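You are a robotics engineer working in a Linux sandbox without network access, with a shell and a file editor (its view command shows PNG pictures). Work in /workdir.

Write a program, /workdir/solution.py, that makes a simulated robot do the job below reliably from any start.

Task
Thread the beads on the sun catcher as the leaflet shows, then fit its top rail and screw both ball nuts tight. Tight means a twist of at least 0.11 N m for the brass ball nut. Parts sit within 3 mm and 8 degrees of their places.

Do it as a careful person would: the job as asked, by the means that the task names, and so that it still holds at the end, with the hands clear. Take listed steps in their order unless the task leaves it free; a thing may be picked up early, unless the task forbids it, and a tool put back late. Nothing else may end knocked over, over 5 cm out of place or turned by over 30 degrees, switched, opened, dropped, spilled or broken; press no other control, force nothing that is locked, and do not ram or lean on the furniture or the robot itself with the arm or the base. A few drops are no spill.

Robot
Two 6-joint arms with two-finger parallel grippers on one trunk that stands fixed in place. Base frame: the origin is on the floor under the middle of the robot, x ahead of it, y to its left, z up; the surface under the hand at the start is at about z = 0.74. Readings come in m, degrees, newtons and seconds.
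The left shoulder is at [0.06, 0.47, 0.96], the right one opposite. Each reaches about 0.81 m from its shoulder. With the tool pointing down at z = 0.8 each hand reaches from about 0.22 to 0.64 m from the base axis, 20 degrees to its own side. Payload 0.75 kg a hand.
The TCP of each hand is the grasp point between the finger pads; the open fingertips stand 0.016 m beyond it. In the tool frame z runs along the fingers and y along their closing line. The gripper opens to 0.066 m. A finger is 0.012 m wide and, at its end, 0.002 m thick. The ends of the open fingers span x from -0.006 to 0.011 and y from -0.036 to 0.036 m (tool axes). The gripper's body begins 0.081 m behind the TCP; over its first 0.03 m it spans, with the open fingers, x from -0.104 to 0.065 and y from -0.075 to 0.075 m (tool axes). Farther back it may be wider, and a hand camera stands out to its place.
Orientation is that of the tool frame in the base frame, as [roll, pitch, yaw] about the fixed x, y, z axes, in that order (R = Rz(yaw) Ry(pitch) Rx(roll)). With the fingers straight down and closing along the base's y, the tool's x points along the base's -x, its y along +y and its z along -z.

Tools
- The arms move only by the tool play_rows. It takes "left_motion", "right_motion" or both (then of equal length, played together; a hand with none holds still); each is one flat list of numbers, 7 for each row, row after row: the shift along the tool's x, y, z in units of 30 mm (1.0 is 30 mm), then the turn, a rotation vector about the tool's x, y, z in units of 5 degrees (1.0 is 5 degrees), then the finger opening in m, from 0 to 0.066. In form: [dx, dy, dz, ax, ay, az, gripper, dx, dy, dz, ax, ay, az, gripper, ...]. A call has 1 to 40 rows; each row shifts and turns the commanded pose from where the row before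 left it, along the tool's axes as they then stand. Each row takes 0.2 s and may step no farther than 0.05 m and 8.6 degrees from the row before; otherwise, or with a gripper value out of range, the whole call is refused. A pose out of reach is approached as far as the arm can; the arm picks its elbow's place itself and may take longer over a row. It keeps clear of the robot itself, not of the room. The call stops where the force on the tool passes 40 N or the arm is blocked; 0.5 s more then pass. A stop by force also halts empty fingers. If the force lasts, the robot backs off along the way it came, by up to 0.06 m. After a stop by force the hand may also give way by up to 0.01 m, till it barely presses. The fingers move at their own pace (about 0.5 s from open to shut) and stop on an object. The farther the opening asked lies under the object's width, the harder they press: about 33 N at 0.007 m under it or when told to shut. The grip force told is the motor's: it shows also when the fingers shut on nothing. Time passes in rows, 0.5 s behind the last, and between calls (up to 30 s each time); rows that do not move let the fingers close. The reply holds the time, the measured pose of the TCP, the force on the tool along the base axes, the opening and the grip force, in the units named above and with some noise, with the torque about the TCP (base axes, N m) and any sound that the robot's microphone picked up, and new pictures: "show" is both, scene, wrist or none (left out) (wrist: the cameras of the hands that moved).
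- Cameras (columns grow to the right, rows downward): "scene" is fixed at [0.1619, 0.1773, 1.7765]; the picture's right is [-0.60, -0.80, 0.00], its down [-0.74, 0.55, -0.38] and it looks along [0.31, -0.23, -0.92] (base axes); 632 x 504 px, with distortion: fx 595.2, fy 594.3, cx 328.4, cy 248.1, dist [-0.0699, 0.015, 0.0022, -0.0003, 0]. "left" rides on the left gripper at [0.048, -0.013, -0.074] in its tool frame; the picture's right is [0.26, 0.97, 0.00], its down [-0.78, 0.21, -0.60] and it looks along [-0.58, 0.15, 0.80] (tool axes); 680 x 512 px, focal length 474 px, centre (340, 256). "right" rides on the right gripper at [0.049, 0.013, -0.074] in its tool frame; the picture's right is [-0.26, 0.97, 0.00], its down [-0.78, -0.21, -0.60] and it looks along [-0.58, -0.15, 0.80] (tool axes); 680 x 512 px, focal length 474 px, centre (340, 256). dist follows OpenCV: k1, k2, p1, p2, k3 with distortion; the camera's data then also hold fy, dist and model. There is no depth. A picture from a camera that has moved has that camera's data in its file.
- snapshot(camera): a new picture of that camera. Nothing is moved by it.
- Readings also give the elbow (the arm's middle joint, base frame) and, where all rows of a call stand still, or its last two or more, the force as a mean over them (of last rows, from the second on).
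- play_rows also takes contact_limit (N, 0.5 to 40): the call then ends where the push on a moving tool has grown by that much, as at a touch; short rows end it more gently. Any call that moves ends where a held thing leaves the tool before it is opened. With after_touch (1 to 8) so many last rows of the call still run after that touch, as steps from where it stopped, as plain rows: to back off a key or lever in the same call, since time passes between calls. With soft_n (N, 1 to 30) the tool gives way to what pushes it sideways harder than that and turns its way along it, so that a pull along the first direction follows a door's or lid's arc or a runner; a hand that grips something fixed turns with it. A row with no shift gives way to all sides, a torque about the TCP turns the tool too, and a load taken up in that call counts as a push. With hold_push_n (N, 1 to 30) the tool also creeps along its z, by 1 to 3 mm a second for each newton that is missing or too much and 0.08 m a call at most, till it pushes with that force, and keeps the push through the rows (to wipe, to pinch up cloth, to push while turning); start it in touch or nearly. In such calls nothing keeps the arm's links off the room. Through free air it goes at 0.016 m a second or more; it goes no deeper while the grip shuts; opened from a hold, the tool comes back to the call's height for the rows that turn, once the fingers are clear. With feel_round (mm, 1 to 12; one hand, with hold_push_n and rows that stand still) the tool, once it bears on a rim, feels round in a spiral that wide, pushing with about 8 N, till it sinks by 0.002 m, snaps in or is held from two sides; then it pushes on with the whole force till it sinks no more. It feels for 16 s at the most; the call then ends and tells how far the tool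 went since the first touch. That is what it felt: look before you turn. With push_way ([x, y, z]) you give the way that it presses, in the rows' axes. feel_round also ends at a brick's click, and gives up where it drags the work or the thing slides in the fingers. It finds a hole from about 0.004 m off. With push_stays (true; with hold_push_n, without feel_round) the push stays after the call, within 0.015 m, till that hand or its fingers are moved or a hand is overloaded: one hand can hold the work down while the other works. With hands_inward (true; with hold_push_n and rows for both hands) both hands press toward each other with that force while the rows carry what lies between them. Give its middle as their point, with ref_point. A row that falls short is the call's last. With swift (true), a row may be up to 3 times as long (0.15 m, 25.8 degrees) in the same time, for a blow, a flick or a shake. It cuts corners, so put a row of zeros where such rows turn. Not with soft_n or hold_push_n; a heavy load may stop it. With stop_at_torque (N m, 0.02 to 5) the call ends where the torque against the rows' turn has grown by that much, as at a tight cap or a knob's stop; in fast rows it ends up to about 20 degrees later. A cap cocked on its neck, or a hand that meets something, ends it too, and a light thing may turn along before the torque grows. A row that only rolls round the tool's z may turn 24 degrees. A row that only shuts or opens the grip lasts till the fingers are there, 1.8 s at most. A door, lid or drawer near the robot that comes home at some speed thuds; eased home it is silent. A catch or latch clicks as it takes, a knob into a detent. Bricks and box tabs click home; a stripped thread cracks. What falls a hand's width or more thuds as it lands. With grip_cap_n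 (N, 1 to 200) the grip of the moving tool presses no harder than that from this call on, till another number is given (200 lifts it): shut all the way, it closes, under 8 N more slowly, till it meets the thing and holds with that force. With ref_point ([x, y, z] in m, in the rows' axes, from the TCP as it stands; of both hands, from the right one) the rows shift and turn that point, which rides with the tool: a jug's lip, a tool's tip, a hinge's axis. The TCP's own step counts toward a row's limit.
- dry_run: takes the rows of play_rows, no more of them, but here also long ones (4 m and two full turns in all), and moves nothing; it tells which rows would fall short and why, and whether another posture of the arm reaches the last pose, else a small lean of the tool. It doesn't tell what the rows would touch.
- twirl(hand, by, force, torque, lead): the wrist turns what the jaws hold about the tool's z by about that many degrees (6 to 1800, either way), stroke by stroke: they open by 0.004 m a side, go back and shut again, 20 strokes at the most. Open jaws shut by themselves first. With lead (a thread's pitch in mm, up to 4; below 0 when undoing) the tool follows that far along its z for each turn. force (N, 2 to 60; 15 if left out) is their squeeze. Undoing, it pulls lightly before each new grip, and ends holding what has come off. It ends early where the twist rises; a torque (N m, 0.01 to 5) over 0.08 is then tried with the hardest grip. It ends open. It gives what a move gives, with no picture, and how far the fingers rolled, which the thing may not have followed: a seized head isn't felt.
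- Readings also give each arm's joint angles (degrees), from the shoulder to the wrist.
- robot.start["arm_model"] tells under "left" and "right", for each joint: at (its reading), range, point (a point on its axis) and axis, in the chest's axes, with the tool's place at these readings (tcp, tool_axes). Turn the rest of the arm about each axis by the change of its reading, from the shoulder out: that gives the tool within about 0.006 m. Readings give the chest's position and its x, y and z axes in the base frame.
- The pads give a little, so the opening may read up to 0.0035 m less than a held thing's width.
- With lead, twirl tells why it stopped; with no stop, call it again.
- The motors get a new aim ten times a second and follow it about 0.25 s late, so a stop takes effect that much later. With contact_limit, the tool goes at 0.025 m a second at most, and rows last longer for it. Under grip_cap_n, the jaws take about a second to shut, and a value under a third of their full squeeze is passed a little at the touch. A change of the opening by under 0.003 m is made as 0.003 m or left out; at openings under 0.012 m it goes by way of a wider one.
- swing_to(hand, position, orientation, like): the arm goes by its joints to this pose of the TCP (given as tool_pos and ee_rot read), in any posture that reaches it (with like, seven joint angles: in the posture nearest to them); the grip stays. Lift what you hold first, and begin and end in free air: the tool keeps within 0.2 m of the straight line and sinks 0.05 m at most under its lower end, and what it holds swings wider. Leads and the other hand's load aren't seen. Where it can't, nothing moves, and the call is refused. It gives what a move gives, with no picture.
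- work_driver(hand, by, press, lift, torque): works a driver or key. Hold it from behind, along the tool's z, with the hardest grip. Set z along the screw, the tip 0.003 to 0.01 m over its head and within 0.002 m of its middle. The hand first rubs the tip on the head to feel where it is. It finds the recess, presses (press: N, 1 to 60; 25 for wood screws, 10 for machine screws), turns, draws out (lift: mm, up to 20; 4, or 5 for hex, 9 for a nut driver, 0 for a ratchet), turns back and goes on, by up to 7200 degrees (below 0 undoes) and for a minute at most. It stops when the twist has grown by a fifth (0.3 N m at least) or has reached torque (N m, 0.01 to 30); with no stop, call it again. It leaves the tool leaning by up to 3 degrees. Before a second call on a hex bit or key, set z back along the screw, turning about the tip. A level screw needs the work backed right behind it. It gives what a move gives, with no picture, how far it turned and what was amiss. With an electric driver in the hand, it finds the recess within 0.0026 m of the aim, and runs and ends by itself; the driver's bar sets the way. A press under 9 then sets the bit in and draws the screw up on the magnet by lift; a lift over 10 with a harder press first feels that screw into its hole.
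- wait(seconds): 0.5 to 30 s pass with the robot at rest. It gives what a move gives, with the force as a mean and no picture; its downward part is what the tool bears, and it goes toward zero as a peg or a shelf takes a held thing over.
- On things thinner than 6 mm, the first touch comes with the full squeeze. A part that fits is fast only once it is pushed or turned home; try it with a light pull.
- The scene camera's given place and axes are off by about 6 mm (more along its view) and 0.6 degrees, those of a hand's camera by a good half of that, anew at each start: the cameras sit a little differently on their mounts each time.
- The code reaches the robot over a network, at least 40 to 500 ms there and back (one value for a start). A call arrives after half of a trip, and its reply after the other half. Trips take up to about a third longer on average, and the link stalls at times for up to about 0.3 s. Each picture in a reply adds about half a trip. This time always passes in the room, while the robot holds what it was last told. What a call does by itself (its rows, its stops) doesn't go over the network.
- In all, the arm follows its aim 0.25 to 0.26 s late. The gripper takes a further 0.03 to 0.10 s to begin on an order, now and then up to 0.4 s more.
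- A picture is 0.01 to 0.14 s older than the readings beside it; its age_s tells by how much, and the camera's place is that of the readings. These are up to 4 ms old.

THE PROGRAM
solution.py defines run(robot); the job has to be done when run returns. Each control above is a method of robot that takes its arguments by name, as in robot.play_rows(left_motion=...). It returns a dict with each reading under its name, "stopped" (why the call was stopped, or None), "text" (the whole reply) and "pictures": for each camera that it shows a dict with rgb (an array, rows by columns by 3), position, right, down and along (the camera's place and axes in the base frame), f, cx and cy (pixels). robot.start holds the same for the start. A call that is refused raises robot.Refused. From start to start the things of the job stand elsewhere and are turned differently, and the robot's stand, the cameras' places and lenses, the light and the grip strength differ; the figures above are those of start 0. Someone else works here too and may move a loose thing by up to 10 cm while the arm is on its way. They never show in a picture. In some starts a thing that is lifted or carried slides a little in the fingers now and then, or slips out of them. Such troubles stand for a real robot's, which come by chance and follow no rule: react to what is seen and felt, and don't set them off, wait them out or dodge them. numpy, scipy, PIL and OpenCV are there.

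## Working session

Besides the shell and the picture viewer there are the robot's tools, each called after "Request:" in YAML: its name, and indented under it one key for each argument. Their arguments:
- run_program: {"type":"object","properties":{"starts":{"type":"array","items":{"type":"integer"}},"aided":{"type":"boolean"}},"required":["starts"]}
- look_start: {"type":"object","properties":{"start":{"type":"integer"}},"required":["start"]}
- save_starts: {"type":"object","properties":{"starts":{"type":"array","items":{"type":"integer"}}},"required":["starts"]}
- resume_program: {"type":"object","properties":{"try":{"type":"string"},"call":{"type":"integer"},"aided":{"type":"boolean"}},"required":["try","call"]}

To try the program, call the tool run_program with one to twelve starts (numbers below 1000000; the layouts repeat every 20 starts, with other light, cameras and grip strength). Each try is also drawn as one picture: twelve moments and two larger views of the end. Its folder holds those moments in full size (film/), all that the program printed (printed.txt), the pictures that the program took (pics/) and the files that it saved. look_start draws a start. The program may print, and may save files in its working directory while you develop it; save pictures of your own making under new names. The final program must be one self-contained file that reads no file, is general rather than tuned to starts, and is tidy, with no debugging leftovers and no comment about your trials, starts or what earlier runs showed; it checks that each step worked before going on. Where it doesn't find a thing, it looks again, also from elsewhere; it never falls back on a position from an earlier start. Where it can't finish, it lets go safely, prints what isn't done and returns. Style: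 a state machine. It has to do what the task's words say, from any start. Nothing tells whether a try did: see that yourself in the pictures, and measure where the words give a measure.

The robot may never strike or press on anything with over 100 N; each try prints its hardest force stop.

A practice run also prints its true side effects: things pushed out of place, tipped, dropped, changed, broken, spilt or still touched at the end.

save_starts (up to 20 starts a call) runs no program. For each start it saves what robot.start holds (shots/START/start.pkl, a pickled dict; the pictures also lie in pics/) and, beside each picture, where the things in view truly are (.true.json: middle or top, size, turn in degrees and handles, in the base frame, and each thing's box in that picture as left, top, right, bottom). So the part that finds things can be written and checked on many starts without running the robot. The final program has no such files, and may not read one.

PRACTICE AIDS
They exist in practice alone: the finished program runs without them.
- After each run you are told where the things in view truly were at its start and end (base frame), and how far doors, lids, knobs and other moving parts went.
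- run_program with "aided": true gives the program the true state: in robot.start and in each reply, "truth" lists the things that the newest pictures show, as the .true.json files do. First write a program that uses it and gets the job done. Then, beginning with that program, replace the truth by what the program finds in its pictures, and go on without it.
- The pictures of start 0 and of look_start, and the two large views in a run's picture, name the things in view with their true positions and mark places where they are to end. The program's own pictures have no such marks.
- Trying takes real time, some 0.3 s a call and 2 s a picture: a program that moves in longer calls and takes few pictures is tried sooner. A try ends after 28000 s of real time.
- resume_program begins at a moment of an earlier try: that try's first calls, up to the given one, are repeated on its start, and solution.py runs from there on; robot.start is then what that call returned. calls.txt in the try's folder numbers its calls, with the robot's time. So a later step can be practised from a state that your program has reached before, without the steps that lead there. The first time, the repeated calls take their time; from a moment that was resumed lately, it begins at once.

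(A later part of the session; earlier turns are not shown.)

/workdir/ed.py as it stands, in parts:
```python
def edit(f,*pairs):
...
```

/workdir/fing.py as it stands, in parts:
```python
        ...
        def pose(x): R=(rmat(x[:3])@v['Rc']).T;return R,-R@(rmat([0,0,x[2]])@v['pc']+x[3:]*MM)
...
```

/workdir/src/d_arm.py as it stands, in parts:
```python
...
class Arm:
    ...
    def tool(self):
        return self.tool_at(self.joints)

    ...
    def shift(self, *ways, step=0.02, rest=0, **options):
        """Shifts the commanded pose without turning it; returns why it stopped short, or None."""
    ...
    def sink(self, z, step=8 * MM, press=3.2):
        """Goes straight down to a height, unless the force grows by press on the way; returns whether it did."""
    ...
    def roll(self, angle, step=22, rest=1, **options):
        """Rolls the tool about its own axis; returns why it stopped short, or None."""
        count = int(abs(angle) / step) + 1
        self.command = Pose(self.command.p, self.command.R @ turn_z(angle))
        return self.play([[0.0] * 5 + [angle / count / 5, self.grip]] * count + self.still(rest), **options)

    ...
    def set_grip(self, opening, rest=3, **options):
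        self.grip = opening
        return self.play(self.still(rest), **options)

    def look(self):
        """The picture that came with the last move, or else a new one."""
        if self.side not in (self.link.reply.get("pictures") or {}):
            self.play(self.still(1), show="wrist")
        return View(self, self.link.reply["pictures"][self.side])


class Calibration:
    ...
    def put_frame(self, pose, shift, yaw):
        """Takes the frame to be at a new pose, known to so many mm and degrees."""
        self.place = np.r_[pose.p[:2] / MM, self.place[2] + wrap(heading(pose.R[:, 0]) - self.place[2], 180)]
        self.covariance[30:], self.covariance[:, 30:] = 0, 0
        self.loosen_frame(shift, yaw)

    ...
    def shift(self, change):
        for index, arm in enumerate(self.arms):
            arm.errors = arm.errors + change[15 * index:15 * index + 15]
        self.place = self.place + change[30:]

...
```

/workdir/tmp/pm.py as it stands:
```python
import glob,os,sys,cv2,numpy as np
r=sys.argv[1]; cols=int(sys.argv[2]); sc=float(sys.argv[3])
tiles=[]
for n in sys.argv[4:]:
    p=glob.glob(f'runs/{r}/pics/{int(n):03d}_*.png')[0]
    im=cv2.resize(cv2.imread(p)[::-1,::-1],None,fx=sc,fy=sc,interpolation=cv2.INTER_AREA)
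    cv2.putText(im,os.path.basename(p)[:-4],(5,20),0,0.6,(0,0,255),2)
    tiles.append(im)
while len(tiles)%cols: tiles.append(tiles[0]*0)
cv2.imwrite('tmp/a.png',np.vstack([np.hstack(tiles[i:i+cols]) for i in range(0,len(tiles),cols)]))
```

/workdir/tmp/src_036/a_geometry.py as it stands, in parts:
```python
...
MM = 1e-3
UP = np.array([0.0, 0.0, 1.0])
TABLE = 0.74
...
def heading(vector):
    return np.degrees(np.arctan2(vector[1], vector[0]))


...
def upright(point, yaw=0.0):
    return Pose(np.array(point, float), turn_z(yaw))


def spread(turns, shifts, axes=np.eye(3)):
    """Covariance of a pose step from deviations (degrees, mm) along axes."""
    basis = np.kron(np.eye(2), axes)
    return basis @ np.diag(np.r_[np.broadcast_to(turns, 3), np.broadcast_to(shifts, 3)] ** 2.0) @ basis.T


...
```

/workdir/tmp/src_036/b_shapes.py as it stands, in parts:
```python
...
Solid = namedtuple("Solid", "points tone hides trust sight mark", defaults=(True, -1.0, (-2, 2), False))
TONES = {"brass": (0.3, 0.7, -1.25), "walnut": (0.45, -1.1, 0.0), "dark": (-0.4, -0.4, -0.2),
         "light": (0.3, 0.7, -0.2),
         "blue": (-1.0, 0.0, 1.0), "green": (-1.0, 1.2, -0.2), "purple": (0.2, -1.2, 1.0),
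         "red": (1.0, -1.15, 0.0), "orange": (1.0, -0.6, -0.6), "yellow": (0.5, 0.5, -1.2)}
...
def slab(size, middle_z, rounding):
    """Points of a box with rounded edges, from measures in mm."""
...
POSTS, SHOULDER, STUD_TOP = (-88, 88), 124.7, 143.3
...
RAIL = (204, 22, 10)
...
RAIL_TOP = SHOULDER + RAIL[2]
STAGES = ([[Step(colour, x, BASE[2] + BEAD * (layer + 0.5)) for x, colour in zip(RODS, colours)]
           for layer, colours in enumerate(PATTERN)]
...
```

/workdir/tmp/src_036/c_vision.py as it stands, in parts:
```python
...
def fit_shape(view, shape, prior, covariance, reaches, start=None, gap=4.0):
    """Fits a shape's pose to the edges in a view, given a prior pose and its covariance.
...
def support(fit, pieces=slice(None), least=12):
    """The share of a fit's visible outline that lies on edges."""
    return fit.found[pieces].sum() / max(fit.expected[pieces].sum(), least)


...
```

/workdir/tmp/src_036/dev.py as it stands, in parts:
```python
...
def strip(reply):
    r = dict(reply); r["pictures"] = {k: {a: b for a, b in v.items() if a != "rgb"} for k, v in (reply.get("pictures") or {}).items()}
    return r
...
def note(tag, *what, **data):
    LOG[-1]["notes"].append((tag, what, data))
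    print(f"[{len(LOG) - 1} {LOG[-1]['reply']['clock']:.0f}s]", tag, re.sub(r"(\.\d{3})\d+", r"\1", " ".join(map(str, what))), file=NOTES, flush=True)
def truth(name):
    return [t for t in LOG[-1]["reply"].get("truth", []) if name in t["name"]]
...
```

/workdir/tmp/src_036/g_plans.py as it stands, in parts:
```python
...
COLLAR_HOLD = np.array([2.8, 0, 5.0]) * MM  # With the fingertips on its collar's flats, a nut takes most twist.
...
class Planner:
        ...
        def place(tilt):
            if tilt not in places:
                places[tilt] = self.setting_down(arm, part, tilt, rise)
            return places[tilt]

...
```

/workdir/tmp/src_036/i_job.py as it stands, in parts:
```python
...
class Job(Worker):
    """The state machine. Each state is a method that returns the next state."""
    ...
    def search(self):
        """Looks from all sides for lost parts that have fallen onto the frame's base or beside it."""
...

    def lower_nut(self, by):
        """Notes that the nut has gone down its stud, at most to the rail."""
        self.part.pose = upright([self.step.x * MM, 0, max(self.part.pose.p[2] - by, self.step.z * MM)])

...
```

```bash
cd /workdir && rm -f tmp/a.png && python tmp/pm.py 037_start56 3 0.6 1075 1080 1084 1087 1092 1098; grep -h "tight " runs/032_start*/notes.txt | cut -c1-260 | head -40
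```

```text
[870 1715s] not tight 0.113 0.06 [ 0.12  0.15  0.05  0.12  0.11  0.11  0.08  0.09  0.12  0.07  0.08 -0.04  0.03  0.08  0.04  0.07  0.09  0.1   0.09  0.1   0.07  0.05  0.1   0.1 ] 5.0 29.6 [16.3 16.3 16.3 16.3 16.3 16.3 16.3 16.3 16.3 16.3 16.2 15.9 15.8 15.6 1
[892 1745s] tight 0.196 0.06 [ 0.03 -0.03 -0.04 -0.05 -0.05  0.02  0.18  0.25  0.16] 4.4 29.6 [16.3 16.3 16.1 15.9 15.8 15.6 15.6 15.6 15.8]
[1022 1996s] not tight 0.14 0.06 [ 0.1   0.08  0.13  0.13  0.16  0.13  0.09 -0.02  0.08 -0.01  0.06  0.09  0.06  0.13  0.08  0.14  0.08 -0.01  0.07  0.1   0.08  0.05 -0.04 -0.02] -0.5 23.2 [15.6 15.6 15.6 15.8 15.8 15.8 15.9 15.6 15.6 15.4 15.3 15.1 15.  15.  
[1055 2047s] tight 0.196 0.06 [0.18 0.19 0.22] -0.6 29.8 [15.8 15.8 15.8]
[805 1508s] tight 0.188 0.055 [ 0.    0.02 -0.01  0.03  0.03  0.03  0.03  0.07  0.07  0.03  0.    0.07  0.06  0.06  0.08  0.08  0.05  0.23  0.29] 1.6 32.8 [16.2 15.8 15.8 15.8 15.8 15.8 15.8 15.8 15.8 15.5 15.5 15.5 15.5 15.5 15.5 15.5 15.5 15.5 15.5]
[920 1726s] tight 0.173 0.06 [ 0.03  0.05  0.06 -0.01 -0.01  0.04  0.08  0.04  0.16  0.15  0.21] 0.4 32.3 [16.6 16.2 16.2 15.8 15.8 15.8 15.5 15.5 15.5 15.5 15.5]
[943 1790s] tight 0.17 0.05 [ 0.06  0.07  0.11  0.06  0.07  0.02 -0.05  0.04  0.06  0.1   0.16  0.12  0.21  0.18] 6.2 33.4 [16.6 16.6 16.6 16.2 16.2 16.2 15.8 15.5 15.5 15.5 15.5 15.5 15.5 15.5]
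[1063 2010s] not tight 0.163 0.06 [0.09 0.14 0.19 0.16 0.04 0.06 0.06 0.05 0.08 0.03 0.05 0.07 0.06 0.06 0.08 0.06 0.11 0.03 0.1  0.06 0.04 0.12 0.09 0.07] 4.8 32.5 [16.6 16.6 16.6 16.6 16.6 16.6 16.6 16.6 16.6 16.6 16.6 16.6 16.6 16.6 16.6 16.6 16.6 16.6 16.6
[1078 2030s] tight 0.216 0.06 [0.26 0.39] 4.0 32.8 [15.5 15.8]
[741 1675s] tight 0.186 0.05 [ 0.04  0.13  0.13  0.1   0.11  0.11  0.15  0.12  0.07  0.07  0.09  0.08  0.03 -0.01  0.05 -0.06  0.06  0.17  0.18  0.21] 0.3 25.1 [16.4 16.4 16.4 16.4 16.5 16.6 16.6 16.7 16.7 16.7 16.6 16.6 16.5 16.3 16.2 15.9 15.9 15.8 15.8 15.8
[840 1909s] tight 0.206 0.05 [0.09 0.15 0.19 0.28] 3.7 25.2 [16.1 16.1 16.1 16.2]
[974 1987s] not tight 0.15 0.05 [ 0.   -0.08 -0.07 -0.01  0.04  0.09  0.1   0.13  0.13  0.15  0.17  0.13  0.    0.09  0.05  0.04  0.06  0.03  0.07  0.06  0.06  0.06  0.06  0.08] 4.6 25.5 [16.4 16.1 15.8 15.5 15.5 15.5 15.5 15.5 15.5 15.5 15.5 15.7 15.7 15.7 15
[995 2019s] tight 0.193 0.05 [-0.01  0.03  0.1   0.16  0.32] 2.4 26.2 [16.  15.8 15.7 15.7 15.8]
[1113 2254s] tight 0.176 0.05 [ 0.1   0.16  0.13  0.12  0.12  0.11  0.11  0.1   0.04  0.    0.01  0.    0.   -0.11  0.08  0.11  0.19  0.23] 0.7 26.0 [16.4 16.4 16.4 16.7 16.7 16.7 16.7 16.7 16.7 16.5 16.4 16.2 16.  15.7 15.5 15.5 15.5 15.7]
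[812 1780s] tight 0.17 0.05 [0.1  0.14 0.17 0.18 0.16] 0.8 29.8 [15.7 15.7 15.7 15.7 15.7]
[919 2025s] tight 0.190 0.05 [ 0.07  0.05  0.03  0.02 -0.09  0.03  0.09  0.1   0.14  0.16  0.19  0.22] 1.4 29.9 [16.5 16.3 16.3 16.2 15.8 15.8 15.7 15.7 15.7 15.7 15.7 15.7]
[1082 2085s] tight 0.190 0.06 [ 0.1   0.09  0.09  0.06  0.06  0.08 -0.04 -0.02  0.01  0.01 -0.05  0.02  0.1   0.14  0.16  0.17  0.24] 2.4 23.4 [16.4 16.6 16.6 16.6 16.6 16.6 16.6 16.4 16.4 16.2 16.  15.8 15.8 15.6 15.6 15.6 15.8]
[1251 2397s] not tight 0.060 0.06 [ 0.04  0.04  0.04  0.06  0.05  0.05  0.   -0.04 -0.03 -0.03  0.01  0.02  0.05  0.06  0.06  0.04  0.06  0.04  0.08  0.05  0.04  0.04  0.07  0.01] 4.8 23.1 [16.6 16.6 16.6 16.6 16.6 16.4 16.4 16.2 16.  15.8 15.6 15.6 15.6 15.6 
[1287 2451s] tight 0.176 0.06 [-0.05  0.   -0.03  0.01  0.13  0.18  0.22] 0.0 23.6 [16.4 16.2 16.  15.8 15.8 15.8 16. ]
[793 1716s] tight 0.166 0.05 [0.07 0.13 0.13 0.2  0.17] 0.2 33.0 [16.3 16.3 16.3 16.3 16.4]
[909 1965s] tight 0.17 0.05 [ 0.05  0.1   0.1   0.1   0.07  0.04 -0.04 -0.04 -0.07  0.04  0.03  0.06  0.07  0.11  0.15  0.16  0.2 ] 4.2 33.0 [16.6 16.6 16.6 16.6 16.6 16.4 16.2 16.  15.8 15.6 15.5 15.5 15.4 15.4 15.5 15.5 15.5]
[1021 2192s] not tight 0.139 0.04 [0.13 0.11 0.18 0.01 0.03 0.03 0.04 0.09 0.07 0.15 0.14 0.09 0.04 0.02 0.07 0.11 0.1  0.06 0.07 0.08 0.05 0.1  0.09 0.1 ] 3.6 32.9 [16.5 16.5 16.5 16.4 16.2 16.1 15.8 15.6 15.5 15.4 15.5 15.4 15.4 15.4 15.4 15.4 15.4 15.4 15.4
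[1064 2252s] tight 0.173 0.04 [0.07 0.01 0.05 0.09 0.1  0.07 0.12 0.08 0.11 0.13 0.11 0.07 0.13 0.1  0.12 0.09 0.09 0.16 0.08 0.13 0.2  0.11 0.21] 4.3 32.5 [16.3 16.1 16.  15.8 15.7 15.6 15.6 15.6 15.6 15.6 15.6 15.6 15.6 15.6 15.6 15.6 15.6 15.6 15.6 15.6 15.
[1167 2483s] tight 0.176 0.05 [0.1  0.11 0.14 0.18 0.21] 1.0 33.4 [16.  16.  16.  16.  16.1]
[832 1518s] tight 0.166 0.05 [0.04 0.02 0.05 0.1  0.04 0.17 0.16 0.1  0.24] -0.2 32.4 [16.  16.  15.6 15.6 15.6 15.6 15.6 15.6 15.6]
[941 1724s] tight 0.180 0.05 [0.02 0.07 0.04 0.12 0.14 0.19 0.16 0.19] 0.1 32.9 [16.  15.6 15.6 15.6 15.6 15.6 15.6 15.6]
[865 1720s] not tight 0.076 0.06 [ 0.06  0.12  0.05  0.05  0.02  0.01  0.01  0.03 -0.07 -0.04  0.    0.01  0.05  0.08  0.02  0.07  0.05  0.02  0.08  0.07  0.05  0.03  0.06  0.06] 1.9 27.5 [16.6 16.6 16.6 16.6 16.6 16.6 16.3 16.3 16.  16.  15.7 15.7 15.7 15.7 1
[886 1746s] tight 0.200 0.06 [ 0.01  0.01 -0.07 -0.08 -0.02  0.01  0.12  0.26  0.22] 6.5 26.6 [16.3 16.3 16.  16.  15.7 15.7 15.7 15.7 15.7]
[1005 1980s] tight 0.180 0.06 [ 0.1   0.14  0.14  0.14  0.07  0.07  0.05  0.04  0.07 -0.03  0.    0.04  0.03 -0.02  0.02  0.03  0.17  0.16  0.21] 1.1 26.4 [16.6 16.6 16.6 16.6 16.6 16.6 16.6 16.6 16.6 16.6 16.3 16.3 16.3 16.  16.  16.  15.7 15.7 15.7]
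[813 1531s] tight 0.179 0.04 [0.1  0.03 0.11 0.14 0.17 0.16 0.21] 0.9 19.4 [15.8 15.8 15.8 15.8 15.8 15.8 16. ]
[953 1784s] not tight 0.099 0.05 [ 0.02  0.05  0.03  0.   -0.03  0.02 -0.05  0.07  0.02 -0.04  0.09  0.02  0.05  0.02  0.07  0.05  0.04  0.11  0.1   0.09  0.03  0.07  0.07  0.03] 5.6 19.9 [16.8 16.8 16.7 16.7 16.5 16.2 16.2 15.8 15.8 15.7 15.7 15.7 15.7 15.7 1
[975 1812s] tight 0.193 0.05 [ 0.03  0.02  0.   -0.04  0.09  0.06  0.19  0.2   0.19] 2.8 19.6 [16.7 16.4 16.2 16.1 16.  15.8 15.8 16.  16.1]
```

View /workdir/tmp/a.png

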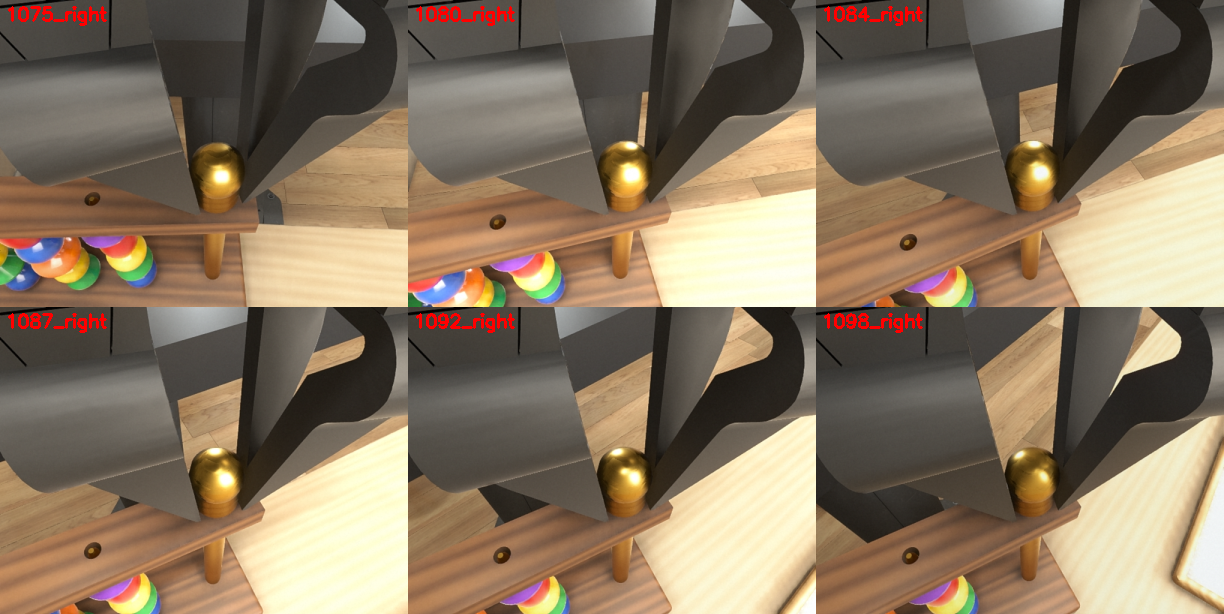

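```bash
cd /workdir && cat ed.py | head -30; cat build.py; cat e9.py | head -30; sed -n 1,169p src/a_geometry.py | grep -n "def \|^class \|^[A-Z]" 
```

```text
def edit(f,*pairs):
    f='/workdir/src/'+f if '/' not in f else f
    s=open(f).read()
    for a,b in pairs:
        if isinstance(a,tuple):
            i=s.index(a[0]); j=s.index(a[1],i) if a[1] else len(s); s=s[:i]+b+s[j:]
        else:
            assert a in s,(f,a); s=s.replace(a,b)
    open(f,'w').write(s)
"""python build.py            -> final solution.py
   python build.py dev [extra.py] [K=V ...] -> with logging (and an experiment that overrides things)"""
import glob, sys
text = "".join(open(f).read() for f in sorted(glob.glob("/workdir/src/[a-z]_*.py")))
if len(sys.argv) == 1:
    text = "".join(l for l in text.splitlines(True) if not l.rstrip().endswith("# DEV"))
else:
    flags = dict(a.split("=") for a in sys.argv[2:] if "=" in a)
    text += f"\n\nFLAGS = {flags!r}\n" + open("/workdir/src/dev.py").read()
    if "resume" in flags:
        import pickle
        text += f"\nRESUME = {pickle.load(open('/workdir/runs/' + flags['resume'] + '/ckpt.pkl', 'rb'))[int(flags['call'])]!r}\n"
    for a in sys.argv[2:]:
        if "=" not in a: text += "\n" + open(a).read()
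compile(text, "solution.py", "exec")
open("/workdir/solution.py", "w").write(text)
print(text.count("\n"), "lines")
_fit, _tick, _take, DROPPED, TIPPED = Job.fit_rail, Job.tick_off, Job.tip_over, [], []
def tip_over(self, rail):
    TIPPED.append(1); print("tipping; seen lean", round(angle_between(rail.righted(rail.pose).axis, UP)), truth("rail"))
    _take(self, rail)
    self.arm.look(); print("after", truth("rail"))
def fit_rail(self):
    if len(DROPPED) >= 12 or len(TIPPED) >= 5: return _fit(self)
    DROPPED.append(self.step)
    arm = self.arm
    rng = np.random.default_rng(len(DROPPED) + 3)
    spot = self.room.trays[1][0].p if len(DROPPED) % 3 else self.origin[0]
    for _ in range(100):
        axes = turn_z(rng.uniform(-180, 180)) @ self.grip.axes @ turn([rng.choice([-1, 1]) * rng.uniform(58, 70), 0, 0])
        pose = Pose(np.r_[spot[:2], TABLE + rng.uniform(0.07, 0.1)], axes)
        if arm.ease(pose) > 5 and arm.ease(arm.above(pose)) > 5 and clearance(pose, 0.066, self.room.balls()) > 0.005: break
    else: pose = arm.tool
    self.travel(pose, rest=1)
    self.let_go(0.04)
    self.setbacks = 0; arm.snags = []; self.tried = []
    raise Trouble("dropped for a test")
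def tick_off(self):
    _tick(self)
    if self.step.kind == "rail": self.todo = [[]]
Job.fit_rail, Job.tick_off, Job.tip_over = fit_rail, tick_off, tip_over
3:Both arms first calibrate themselves on the sun catcher's frame. From then on
8:Lengths are in metres unless marked MM, angles in degrees.
20:MM = 1e-3
21:UP = np.array([0.0, 0.0, 1.0])
22:TABLE = 0.74
23:FELT = TABLE + 5 * MM
24:SAFE = 0.945  # A tool at this height clears the frame, also with a part in its fingers.
27:PATTERN = (("blue", "green", "blue"),
34:class Trouble(Exception):
40:def turn_y(angle):
45:def turn_z(angle):
50:def turn(vector):
54:def turn_of(matrix):
58:def unit(vector):
62:def length(vector):
66:def angle_between(a, b):
70:def heading(vector):
74:def wrap(angle, period=360):
78:def swing(a, b):
86:def pointing(azimuth, tilt=0.0):
91:class Pose(namedtuple("Pose", "p R")):
94:    def out(self, points):
97:    def into(self, points):
100:    def __matmul__(self, other):
103:    def inverse(self):
106:    def shifted(self, by):
109:    def backed(self, distance):
112:    def nudged(self, step):
116:    def step_to(self, other):
119:    def is_near(self, other, distance, angle):
124:    def axis(self):
128:def upright(point, yaw=0.0):
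132:def spread(turns, shifts, axes=np.eye(3)):
138:class Linkage:
145:    def __init__(self, model, chest):
149:    def forward(self, q):
157:    def inverse(self, pose):
```

```bash
cd /workdir && cat > tmp/e.py <<'E'
import sys; sys.path.insert(0,'/workdir')
from ed import edit
edit('b_shapes.py', ('''STAGES = (''', '''FITTED_RAIL = Solid(slab(RAIL, RAIL_TOP - RAIL[2] / 2, 1.5), TONES["walnut"], False, (SHOULDER + 2) * MM, mark=True)
STAGES = ('''))
edit('i_job.py', ('''    def lower_nut(self, by):''', '''    def follow_frame(self, view, turns):
        """Finds the frame, which has turned about the nut's post by about one of these angles; returns its yaw."""
        shape, yaw = self.calibration.shape + [FITTED_RAIL], self.calibration.place[2]
        priors = [upright([*self.nut_pose.p[:2], TABLE], yaw + angle) @ upright([-self.step.x * MM, 0, 0])
                  for angle in turns]
        fits = [fit_shape(view, shape, prior, spread((0.7, 0.7, 1.5), (2, 2, 1)), (8, 5, 3, 2.5)) for prior in priors]
        fit = max(fits, key=lambda fit: fit.found.sum())
        if support(fit, least=40) > 0.35:
            self.calibration.put_frame(fit.pose, 2, 1)
        note("frame yaw", round(heading(fit.pose.R[:, 0]), 1), round(support(fit, least=40), 2), fit.found[[0, 4, 5, -1]], fit.expected[[0, 4, 5, -1]], [t["yaw"] for t in truth("frame")], pose=fit.pose, shape=[tuple(s) for s in shape])  # DEV
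        return self.calibration.place[2]

    def lower_nut(self, by):'''))
E
python tmp/e.py && cat > e10.py <<'E'
def tighten(self):
    arm, start = self.arm, self.arm.command.p
    arm.set_grip(0.02, rest=4)
    arm.sink(self.nut_pose.p[2] + COLLAR_HOLD[2], 2 * MM)
    arm.set_grip(0.0, rest=6, grip_cap_n=200, show="wrist")
    first = self.follow_frame(arm.look(), range(-12, 13, 3))
    stage, twists, loads = 0, [], []
    for k in range(45):
        arm.roll(2.5, show="wrist")
        yaw = self.follow_frame(arm.look(), (0, -2.5, -5))
        twists.append(self.twist); loads.append(arm.load)
        note("step", k, round(self.twist, 2), arm.load, round(first - yaw, 1), round(arm.tool.p[2] / MM, 1))
        if first - yaw > 7:
            note("TURNED", stage, "twists", np.array(twists[-7:]), "loads", np.array(loads[-4:]))
            stage, first = stage + 1, yaw
            if stage == 3: break
            arm.shift(-UP * 0.015, step=0.005)
    arm.shift(UP * 0.015 * min(stage, 2) + UP * 1e-4, step=0.005)
    arm.set_grip(0.03, rest=4)
    if stage == 0:
        self.seated = max(twists) > 0.07
        arm.shift(start - arm.command.p + UP * 0.012, -UP * 0.012, step=0.008)
        return self.wind_back
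    self.unchecked = True
    arm.shift(UP * 0.04, step=0.012)
    return self.check
Job.tighten = tighten
E
python build.py dev e10.py layers=0
```

```text
2385 lines
```

Request:
run_program:
  starts: [56,51,44,47,42,49]
  aided: true

```text
start 56: the program ran to its end; ended at 1932 s after 1253 calls; force stops 0; side effects: none; picture: runs/038_start56/film.png
truly, at the start (base frame, m): sun catcher frame middle [0.484, -0.152, 0.812], turned -15.0 degrees; big blue round bead middle [0.5, 0.01, 0.75], turned -53.0 degrees; big green bicone bead middle [0.421, 0.101, 0.75], turned -114.0 degrees; big yellow round bead middle [0.47, -0.26, 0.75], turned 16.0 degrees; big red barrel bead middle [0.529, -0.338, 0.755], turned -4.0 degrees; big purple bicone bead middle [0.565, 0.16, 0.755], turned 64.0 degrees; big green bicone bead middle [0.41, -0.391, 0.755], turned 51.0 degrees; big yellow round bead middle [0.624, 0.276, 0.75], turned -177.0 degrees; big orange round bead middle [0.565, -0.259, 0.75], turned -156.0 degrees; big blue round bead middle [0.57, 0.091, 0.755], turned 133.0 degrees; big red barrel bead middle [0.478, -0.393, 0.755], turned 24.0 degrees; big blue round bead middle [0.426, 0.003, 0.75], turned 26.0 degrees; big green bicone bead middle [0.412, 0.257, 0.75], turned -28.0 degrees; big yellow round bead middle [0.475, 0.107, 0.755], turned 8.0 degrees; big red barrel bead middle [0.577, 0.225, 0.755], turned 77.0 degrees; big purple bicone bead middle [0.442, -0.521, 0.755], turned 20.0 degrees
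truly, at the end (base frame, m): sun catcher frame middle [0.383, -0.088, 0.812], turned -106.0 degrees; big blue round bead middle [0.5, 0.01, 0.75], turned -53.0 degrees; big green bicone bead middle [0.421, 0.101, 0.75], turned -114.0 degrees; big yellow round bead middle [0.47, -0.26, 0.75], turned 16.0 degrees; big red barrel bead middle [0.529, -0.338, 0.755], turned -4.0 degrees; big purple bicone bead middle [0.565, 0.16, 0.755], turned 64.0 degrees; big green bicone bead middle [0.41, -0.391, 0.755], turned 51.0 degrees; big yellow round bead middle [0.624, 0.276, 0.75], turned -177.0 degrees; big orange round bead middle [0.565, -0.259, 0.75], turned -156.0 degrees; big blue round bead middle [0.57, 0.091, 0.755], turned 133.0 degrees; big red barrel bead middle [0.478, -0.393, 0.755], turned 24.0 degrees; big blue round bead middle [0.454, -0.007, 0.75], turned 6.0 degrees; big green bicone bead middle [0.412, 0.257, 0.75], turned -28.0 degrees; big yellow round bead middle [0.475, 0.107, 0.755], turned 8.0 degrees; big red barrel bead middle [0.577, 0.225, 0.755], turned 77.0 degrees; big purple bicone bead middle [0.442, -0.521, 0.755], turned 20.0 degrees
Setback: the right arm stopped: out of reach.
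Setback: the right arm stopped: out of reach.
Setback: the right arm stopped: out of reach.
Setback: the right arm stopped: out of reach.
Setback: the right arm stopped: out of reach.
Setback: the right arm stopped: out of reach.
Setback: the right arm stopped: out of reach.
Setback: the right arm stopped: out of reach.
Setback: the right arm stopped: out of reach.
Setback: the right arm stopped: out of reach.
Not done: twist at -88 mm
cpu 78 calls 1254

start 51: the program ran to its end; ended at 11214 s after 7705 calls; force stops 0; side effects: none; picture: runs/038_start51/film.png
truly, at the start (base frame, m): sun catcher frame middle [0.491, -0.043, 0.812], turned 2.0 degrees; big blue round bead middle [0.555, 0.195, 0.755], turned -92.0 degrees; big green bicone bead middle [0.5, 0.07, 0.75], turned 75.0 degrees; big yellow round bead middle [0.538, -0.334, 0.755], turned 80.0 degrees; big red barrel bead middle [0.48, -0.299, 0.755], turned -178.0 degrees; big purple bicone bead middle [0.544, 0.126, 0.755], turned 164.0 degrees; big green bicone bead middle [0.379, -0.293, 0.75], turned -112.0 degrees; big yellow round bead middle [0.628, 0.078, 0.75], turned -110.0 degrees; big orange round bead middle [0.531, -0.277, 0.755], turned 34.0 degrees; big blue round bead middle [0.513, 0.217, 0.755], turned -94.0 degrees; big red barrel bead middle [0.542, -0.208, 0.75], turned 178.0 degrees; big blue round bead middle [0.567, 0.074, 0.75], turned 164.0 degrees; big green bicone bead middle [0.352, 0.299, 0.75], turned -83.0 degrees; big yellow round bead middle [0.448, 0.045, 0.75], turned -95.0 degrees; big red barrel bead middle [0.454, 0.331, 0.75], turned -176.0 degrees; big purple bicone bead middle [0.454, -0.444, 0.755], turned 49.0 degrees
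truly, at the end (base frame, m): sun catcher frame middle [0.417, 0.015, 0.812], turned -55.0 degrees; big blue round bead middle [0.555, 0.195, 0.755], turned -92.0 degrees; big green bicone bead middle [0.5, 0.07, 0.75], turned 75.0 degrees; big yellow round bead middle [0.538, -0.334, 0.755], turned 80.0 degrees; big red barrel bead middle [0.486, -0.298, 0.755], turned -178.0 degrees; big purple bicone bead middle [0.544, 0.126, 0.755], turned 164.0 degrees; big green bicone bead middle [0.379, -0.293, 0.75], turned -112.0 degrees; big yellow round bead middle [0.628, 0.078, 0.75], turned -110.0 degrees; big orange round bead middle [0.531, -0.277, 0.755], turned 34.0 degrees; big blue round bead middle [0.513, 0.217, 0.755], turned -94.0 degrees; big blue round bead middle [0.567, 0.074, 0.75], turned 164.0 degrees; big green bicone bead middle [0.352, 0.299, 0.75], turned -83.0 degrees; big yellow round bead middle [0.451, 0.049, 0.75], turned -99.0 degrees; big red barrel bead middle [0.454, 0.331, 0.75], turned -176.0 degrees; big purple bicone bead middle [0.454, -0.444, 0.755], turned 49.0 degrees; top rail middle [0.417, 0.015, 0.87], turned 125.0 degrees
Setback: the nut doesn't get tight.
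Setback: the nut doesn't get tight.
Setback: the nut doesn't get tight.
Setback: the nut doesn't get tight.
Setback: the nut doesn't get tight.
Setback: the nut doesn't get tight.
Setback: the right arm stopped: out of reach.
Setback: the right arm stopped: out of reach.
Setback: the right arm stopped: out of reach.
Setback: the right arm stopped: out of reach.
Not done: twist at -88 mm, twist at 88 mm
cpu 334 calls 7706

start 44: the program ran to its end; ended at 2820 s after 1566 calls; force stops 1, the hardest at 44 N; side effects: none; picture: runs/038_start44/film.png
truly, at the start (base frame, m): sun catcher frame middle [0.44, 0.012, 0.812], turned -31.0 degrees; big blue round bead middle [0.524, 0.214, 0.755], turned 36.0 degrees; big green bicone bead middle [0.408, 0.21, 0.755], turned 85.0 degrees; big yellow round bead middle [0.436, -0.32, 0.755], turned 57.0 degrees; big red barrel bead middle [0.45, -0.12, 0.75], turned -161.0 degrees; big purple bicone bead middle [0.479, 0.159, 0.755], turned -33.0 degrees; big green bicone bead middle [0.441, -0.438, 0.75], turned 103.0 degrees; big yellow round bead middle [0.477, 0.32, 0.755], turned 175.0 degrees; big orange round bead middle [0.433, -0.236, 0.755], turned -41.0 degrees; big blue round bead middle [0.456, 0.216, 0.755], turned -77.0 degrees; big red barrel bead middle [0.393, -0.3, 0.755], turned 116.0 degrees; big blue round bead middle [0.502, 0.26, 0.755], turned -176.0 degrees; big green bicone bead middle [0.422, 0.277, 0.755], turned 155.0 degrees; big yellow round bead middle [0.36, 0.151, 0.75], turned -163.0 degrees; big red barrel bead middle [0.378, 0.381, 0.75], turned 21.0 degrees; big purple bicone bead middle [0.333, -0.316, 0.75], turned 155.0 degrees
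truly, at the end (base frame, m): sun catcher frame middle [0.346, -0.125, 0.812], turned -124.0 degrees; big blue round bead middle [0.524, 0.214, 0.755], turned 36.0 degrees; big green bicone bead middle [0.408, 0.21, 0.755], turned 85.0 degrees; big yellow round bead middle [0.437, -0.321, 0.755], turned 57.0 degrees; big red barrel bead middle [0.45, -0.12, 0.75], turned -161.0 degrees; big purple bicone bead middle [0.479, 0.159, 0.755], turned -33.0 degrees; big green bicone bead middle [0.441, -0.438, 0.75], turned 103.0 degrees; big yellow round bead middle [0.477, 0.32, 0.755], turned 175.0 degrees; big orange round bead middle [0.434, -0.237, 0.755], turned -41.0 degrees; big blue round bead middle [0.456, 0.216, 0.755], turned -77.0 degrees; big red barrel bead middle [0.394, -0.301, 0.755], turned 116.0 degrees; big blue round bead middle [0.502, 0.26, 0.755], turned -176.0 degrees; big green bicone bead middle [0.422, 0.277, 0.755], turned 155.0 degrees; big yellow round bead middle [0.36, 0.151, 0.75], turned -163.0 degrees; big red barrel bead middle [0.378, 0.381, 0.75], turned 21.0 degrees; big purple bicone bead middle [0.333, -0.316, 0.75], turned 155.0 degrees
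Setback: the nut isn't to be seen on its stud.
Setback: the nut isn't to be seen on its stud.
The sun catcher is assembled.
cpu 89 calls 1567

start 47: the program ran to its end; ended at 2960 s after 2190 calls; force stops 0; side effects: none; picture: runs/038_start47/film.png
truly, at the start (base frame, m): sun catcher frame middle [0.404, -0.077, 0.812], turned 155.0 degrees; big blue round bead middle [0.401, 0.201, 0.755], turned -89.0 degrees; big green bicone bead middle [0.367, 0.148, 0.755], turned -3.0 degrees; big yellow round bead middle [0.374, -0.375, 0.755], turned 107.0 degrees; big red barrel bead middle [0.329, -0.253, 0.755], turned -94.0 degrees; big purple bicone bead middle [0.452, 0.076, 0.75], turned -38.0 degrees; big green bicone bead middle [0.363, -0.455, 0.755], turned 86.0 degrees; big yellow round bead middle [0.455, 0.268, 0.755], turned -89.0 degrees; big orange round bead middle [0.414, -0.253, 0.755], turned -107.0 degrees; big blue round bead middle [0.357, 0.205, 0.755], turned -89.0 degrees; big red barrel bead middle [0.336, -0.206, 0.75], turned -13.0 degrees; big blue round bead middle [0.453, 0.2, 0.755], turned -89.0 degrees; big green bicone bead middle [0.351, 0.295, 0.755], turned 133.0 degrees; big yellow round bead middle [0.364, 0.07, 0.75], turned -93.0 degrees; big red barrel bead middle [0.405, 0.269, 0.755], turned -89.0 degrees; big purple bicone bead middle [0.418, -0.448, 0.755], turned -109.0 degrees
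truly, at the end (base frame, m): sun catcher frame middle [0.307, -0.065, 0.812], turned 125.0 degrees; big blue round bead middle [0.401, 0.201, 0.755], turned -89.0 degrees; big green bicone bead middle [0.367, 0.148, 0.755], turned -3.0 degrees; big yellow round bead middle [0.374, -0.375, 0.755], turned 107.0 degrees; big red barrel bead middle [0.329, -0.253, 0.755], turned -94.0 degrees; big purple bicone bead middle [0.452, 0.076, 0.75], turned -38.0 degrees; big green bicone bead middle [0.363, -0.455, 0.755], turned 86.0 degrees; big yellow round bead middle [0.455, 0.268, 0.755], turned -89.0 degrees; big orange round bead middle [0.414, -0.253, 0.755], turned -107.0 degrees; big blue round bead middle [0.357, 0.205, 0.755], turned -89.0 degrees; big red barrel bead middle [0.336, -0.206, 0.75], turned -13.0 degrees; big blue round bead middle [0.453, 0.2, 0.755], turned -89.0 degrees; big green bicone bead middle [0.351, 0.295, 0.755], turned 133.0 degrees; big yellow round bead middle [0.364, 0.07, 0.75], turned -93.0 degrees; big red barrel bead middle [0.405, 0.269, 0.755], turned -89.0 degrees; big purple bicone bead middle [0.418, -0.448, 0.755], turned -109.0 degrees
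Setback: the nut doesn't get tight.
The sun catcher is assembled.
cpu 103 calls 2191

start 42: the program ran to its end; ended at 1580 s after 755 calls; force stops 0; side effects: none; picture: runs/038_start42/film.png
truly, at the start (base frame, m): sun catcher frame middle [0.431, -0.149, 0.812], turned 59.0 degrees; big blue round bead middle [0.371, 0.149, 0.75], turned -91.0 degrees; big green bicone bead middle [0.325, 0.017, 0.75], turned 124.0 degrees; big yellow round bead middle [0.413, -0.315, 0.755], turned 115.0 degrees; big red barrel bead middle [0.483, -0.309, 0.755], turned -26.0 degrees; big purple bicone bead middle [0.492, 0.019, 0.75], turned -153.0 degrees; big green bicone bead middle [0.334, -0.324, 0.75], turned 102.0 degrees; big yellow round bead middle [0.499, 0.235, 0.755], turned 83.0 degrees; big orange round bead middle [0.395, -0.37, 0.755], turned 114.0 degrees; big blue round bead middle [0.421, 0.022, 0.75], turned 138.0 degrees; big red barrel bead middle [0.485, -0.405, 0.755], turned -69.0 degrees; big blue round bead middle [0.446, 0.159, 0.755], turned 140.0 degrees; big green bicone bead middle [0.404, 0.242, 0.755], turned -172.0 degrees; big yellow round bead middle [0.509, 0.15, 0.755], turned -136.0 degrees; big red barrel bead middle [0.467, 0.236, 0.755], turned -54.0 degrees; big purple bicone bead middle [0.337, -0.503, 0.751], turned 10.0 degrees
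truly, at the end (base frame, m): sun catcher frame middle [0.291, -0.101, 0.812], turned 60.0 degrees; big blue round bead middle [0.371, 0.149, 0.75], turned -91.0 degrees; big green bicone bead middle [0.327, 0.022, 0.75], turned 128.0 degrees; big yellow round bead middle [0.413, -0.315, 0.755], turned 115.0 degrees; big red barrel bead middle [0.483, -0.309, 0.755], turned -26.0 degrees; big purple bicone bead middle [0.492, 0.019, 0.75], turned -153.0 degrees; big green bicone bead middle [0.334, -0.324, 0.75], turned 102.0 degrees; big yellow round bead middle [0.499, 0.235, 0.755], turned 83.0 degrees; big orange round bead middle [0.395, -0.37, 0.755], turned 114.0 degrees; big blue round bead middle [0.421, 0.022, 0.75], turned 138.0 degrees; big red barrel bead middle [0.485, -0.405, 0.755], turned -69.0 degrees; big blue round bead middle [0.446, 0.159, 0.755], turned 140.0 degrees; big green bicone bead middle [0.404, 0.242, 0.755], turned -172.0 degrees; big yellow round bead middle [0.509, 0.15, 0.755], turned -136.0 degrees; big red barrel bead middle [0.467, 0.236, 0.755], turned -54.0 degrees; big purple bicone bead middle [0.337, -0.503, 0.751], turned 10.0 degrees
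Setback: the nut has turned in the fingers.
The sun catcher is assembled.
cpu 44 calls 756

start 49: the program ran to its end; ended at 3547 s after 2220 calls; force stops 0; side effects: none; picture: runs/038_start49/film.png
truly, at the start (base frame, m): sun catcher frame middle [0.482, -0.116, 0.812], turned -176.0 degrees; big blue round bead middle [0.419, 0.205, 0.755], turned -78.0 degrees; big green bicone bead middle [0.38, 0.056, 0.75], turned -23.0 degrees; big yellow round bead middle [0.392, -0.358, 0.755], turned 65.0 degrees; big red barrel bead middle [0.385, -0.209, 0.75], turned -134.0 degrees; big purple bicone bead middle [0.467, 0.072, 0.75], turned 21.0 degrees; big green bicone bead middle [0.473, -0.44, 0.755], turned -112.0 degrees; big yellow round bead middle [0.363, 0.155, 0.75], turned -68.0 degrees; big orange round bead middle [0.491, -0.285, 0.755], turned -87.0 degrees; big blue round bead middle [0.422, 0.159, 0.755], turned 75.0 degrees; big red barrel bead middle [0.44, -0.329, 0.755], turned 144.0 degrees; big blue round bead middle [0.517, 0.198, 0.755], turned -90.0 degrees; big green bicone bead middle [0.376, 0.318, 0.751], turned -111.0 degrees; big yellow round bead middle [0.492, 0.116, 0.755], turned -83.0 degrees; big red barrel bead middle [0.502, 0.236, 0.755], turned 5.0 degrees; big purple bicone bead middle [0.37, -0.446, 0.755], turned -63.0 degrees
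truly, at the end (base frame, m): sun catcher frame middle [0.313, -0.057, 0.812], turned 106.0 degrees; big blue round bead middle [0.419, 0.205, 0.755], turned -78.0 degrees; big green bicone bead middle [0.38, 0.056, 0.75], turned -23.0 degrees; big yellow round bead middle [0.392, -0.358, 0.755], turned 65.0 degrees; big red barrel bead middle [0.385, -0.209, 0.75], turned -134.0 degrees; big purple bicone bead middle [0.467, 0.072, 0.75], turned 21.0 degrees; big green bicone bead middle [0.473, -0.44, 0.755], turned -112.0 degrees; big yellow round bead middle [0.363, 0.155, 0.75], turned -68.0 degrees; big orange round bead middle [0.491, -0.285, 0.755], turned -87.0 degrees; big blue round bead middle [0.422, 0.159, 0.755], turned 75.0 degrees; big red barrel bead middle [0.44, -0.329, 0.755], turned 144.0 degrees; big blue round bead middle [0.517, 0.198, 0.755], turned -90.0 degrees; big green bicone bead middle [0.376, 0.318, 0.751], turned -111.0 degrees; big yellow round bead middle [0.492, 0.116, 0.755], turned -83.0 degrees; big red barrel bead middle [0.502, 0.236, 0.755], turned 5.0 degrees; big purple bicone bead middle [0.37, -0.446, 0.755], turned -63.0 degrees
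Setback: the nut doesn't get tight.
The sun catcher is assembled.
cpu 110 calls 2221
```

```bash
cd /workdir && for s in 56 51 44 47 42 49; do echo "== $s"; grep -h "TURNED\|TROUBLE\|stopped" runs/038_start$s/notes.txt | grep -v "torque" | cut -c1-170 | head -14; done; python - <<'E'
import re,glob,numpy as np
for f in sorted(glob.glob('runs/038_start*/notes.txt')):
    E=[];S=[]
    for l in open(f):
        m=re.search(r'frame yaw (\S+) (\S+) .*\[(-?[\d.]+)\]$',l.strip())
        if m:
            E.append((float(m[1])-float(m[3])+90)%180-90);S.append(float(m[2]))
    E=np.array(E);S=np.array(S)
    if len(E): print(f,len(E),'err median',np.median(E).round(1),'p1,p99',np.percentile(E,[0,1,99,100]).round(1),'support',np.percentile(S,[0,1,10,50]).round(2))
E
```

```text
== 56
[476 787s] stopped stopped in row 2 (right hand): the held thing left the tool; the commanded pose is now the measured one
[723 1078s] stopped stopped in row 2 (right hand): the held thing left the tool; the commanded pose is now the measured one
[892 1277s] stopped stopped in row 2 (right hand): the held thing left the tool; the commanded pose is now the measured one
[1015 1423s] TURNED 0 twists [0.15 0.21 0.27 0.28 0.3  0.27 0.23] loads [0.  2.2 3.8 3.1]
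[1035 1449s] TROUBLE the right arm stopped: out of reach
[1059 1503s] TROUBLE the right arm stopped: out of reach
[1082 1555s] TROUBLE the right arm stopped: out of reach
[1106 1608s] TROUBLE the right arm stopped: out of reach
[1130 1661s] TROUBLE the right arm stopped: out of reach
[1154 1714s] TROUBLE the right arm stopped: out of reach
[1178 1766s] TROUBLE the right arm stopped: out of reach
[1202 1820s] TROUBLE the right arm stopped: out of reach
[1226 1873s] TROUBLE the right arm stopped: out of reach
[1250 1926s] TROUBLE the right arm stopped: out of reach
== 51
[500 928s] stopped stopped in row 2 (right hand): the held thing left the tool; the commanded pose is now the measured one
[941 1543s] stopped stopped in row 2 (right hand): the held thing left the tool; the commanded pose is now the measured one
[1084 1741s] TROUBLE the nut doesn't get tight
[1446 2271s] stopped stopped in row 2 (right hand): the held thing left the tool; the commanded pose is now the measured one
[2238 3356s] stopped stopped in row 2 (right hand): the held thing left the tool; the commanded pose is now the measured one
[2239 3357s] stopped stopped in row 1 (right hand): the held thing left the tool; the commanded pose is now the measured one
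[2428 3617s] TROUBLE the nut doesn't get tight
[2585 3863s] stopped stopped in row 2 (right hand): the held thing left the tool; the commanded pose is now the measured one
[2654 3960s] stopped stopped in row 2 (right hand): the held thing left the tool; the commanded pose is now the measured one
[2718 4049s] stopped stopped in row 2 (right hand): the held thing left the tool; the commanded pose is now the measured one
[3079 4549s] stopped stopped in row 2 (right hand): the held thing left the tool; the commanded pose is now the measured one
[3217 4740s] stopped stopped in row 2 (right hand): the held thing left the tool; the commanded pose is now the measured one
[3284 4834s] stopped stopped in row 2 (right hand): the held thing left the tool; the commanded pose is now the measured one
[3346 4921s] stopped stopped in row 2 (right hand): the held thing left the tool; the commanded pose is now the measured one
== 44
[639 1217s] stopped stopped in row 2 (right hand): the held thing left the tool; the commanded pose is now the measured one
[661 1251s] TROUBLE the nut isn't to be seen on its stud
[739 1411s] stopped stopped in row 2 (right hand): the held thing left the tool; the commanded pose is now the measured one
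[847 1582s] TURNED 0 twists [ 0.03 -0.03  0.1   0.06  0.04  0.07  0.03] loads [2.8 1.6 2.  2.8]
[872 1619s] stopped stopped in row 2 (right hand): the force on the tool passed its limit at 44 N (the readings are from after the stop); the commanded pose is now the me
[884 1638s] stopped stopped in row 4 (right hand): the held thing left the tool; the commanded pose is now the measured one
[1394 2512s] TROUBLE the nut isn't to be seen on its stud
[1475 2664s] stopped stopped in row 2 (right hand): the held thing left the tool; the commanded pose is now the measured one
[1524 2742s] TURNED 0 twists [0.19 0.22 0.23 0.25 0.23 0.21 0.19] loads [ 5.5  4.5  4.9 -0.4]
[1553 2786s] stopped stopped in row 2 (right hand): the held thing left the tool; the commanded pose is now the measured one
== 47
[348 651s] stopped stopped in row 2 (right hand): the held thing left the tool; the commanded pose is now the measured one
[487 822s] stopped stopped in row 2 (right hand): the held thing left the tool; the commanded pose is now the measured one
[571 924s] stopped stopped in row 2 (right hand): the held thing left the tool; the commanded pose is now the measured one
[634 1003s] stopped stopped in row 2 (right hand): the held thing left the tool; the commanded pose is now the measured one
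[695 1075s] stopped stopped in row 2 (right hand): the held thing left the tool; the commanded pose is now the measured one
[823 1226s] stopped stopped in row 1 (right hand): the held thing left the tool; the commanded pose is now the measured one
[966 1397s] TROUBLE the nut doesn't get tight
[1053 1530s] stopped stopped in row 2 (right hand): the held thing left the tool; the commanded pose is now the measured one
[1183 1681s] stopped stopped in row 1 (right hand): the held thing left the tool; the commanded pose is now the measured one
[1288 1803s] stopped stopped in row 2 (right hand): the held thing left the tool; the commanded pose is now the measured one
[1372 1904s] stopped stopped in row 2 (right hand): the held thing left the tool; the commanded pose is now the measured one
[1549 2113s] stopped stopped in row 2 (right hand): the held thing left the tool; the commanded pose is now the measured one
[1621 2198s] stopped stopped in row 2 (right hand): the held thing left the tool; the commanded pose is now the measured one
[1887 2516s] stopped stopped in row 2 (right hand): the held thing left the tool; the commanded pose is now the measured one
== 42
[193 449s] TROUBLE the nut has turned in the fingers
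[585 1218s] TURNED 0 twists [ 0.12  0.17 -0.01  0.08  0.1   0.05  0.18] loads [ 3.2  2.8 -0.5  2.6]
[602 1246s] stopped stopped in row 4 (right hand): the held thing left the tool; the commanded pose is now the measured one
[711 1504s] TURNED 0 twists [0.03 0.12 0.12 0.08 0.07 0.05 0.07] loads [ 1.6 -0.4 -0.4 -0.8]
== 49
[459 887s] stopped stopped in row 2 (right hand): the held thing left the tool; the commanded pose is now the measured one
[650 1166s] stopped stopped in row 2 (right hand): the held thing left the tool; the commanded pose is now the measured one
[800 1381s] stopped stopped in row 1 (right hand): the held thing left the tool; the commanded pose is now the measured one
[860 1466s] stopped stopped in row 1 (right hand): the held thing left the tool; the commanded pose is now the measured one
[973 1626s] stopped stopped in row 2 (right hand): the held thing left the tool; the commanded pose is now the measured one
[1066 1760s] TROUBLE the nut doesn't get tight
[1150 1906s] stopped stopped in row 2 (right hand): the held thing left the tool; the commanded pose is now the measured one
[1289 2107s] stopped stopped in row 2 (right hand): the held thing left the tool; the commanded pose is now the measured one
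[1488 2396s] stopped stopped in row 2 (right hand): the held thing left the tool; the commanded pose is now the measured one
[1573 2521s] stopped stopped in row 2 (right hand): the held thing left the tool; the commanded pose is now the measured one
[1695 2697s] TURNED 0 twists [0.13 0.2  0.2  0.13 0.08 0.1  0.1 ] loads [ 2.3  1.1 -0.6 -0.3]
[1698 2702s] TURNED 1 twists [0.2  0.13 0.08 0.1  0.1  0.06 0.08] loads [-0.6 -0.3  9.5  6. ]
[1710 2719s] stopped stopped in row 2 (right hand): the held thing left the tool; the commanded pose is now the measured one
[2190 3500s] TURNED 0 twists [0.1  0.24 0.25 0.23 0.28 0.28 0.24] loads [ 0.   0.1 -1.1  2.4]
runs/038_start42/notes.txt 230 err median -0.4 p1,p99 [-3.2 -1.4  9.6 11.1] support [0.04 0.09 0.39 0.66]
runs/038_start44/notes.txt 736 err median -0.2 p1,p99 [-41.8 -35.7   1.    3.8] support [0.   0.   0.16 0.67]
runs/038_start47/notes.txt 1242 err median 0.0 p1,p99 [-25.4 -14.2   1.1   2.7] support [0.01 0.01 0.3  0.62]
runs/038_start49/notes.txt 1190 err median 0.4 p1,p99 [-24.1 -13.1   1.4   2.4] support [0.01 0.04 0.29 0.67]
runs/038_start51/notes.txt 5014 err median 0.4 p1,p99 [-7.6 -5.9  1.3  2.7] support [0.01 0.03 0.39 0.67]
runs/038_start56/notes.txt 552 err median 0.3 p1,p99 [-6.  -2.5  1.   1.1] support [0.05 0.09 0.51 0.77]
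```

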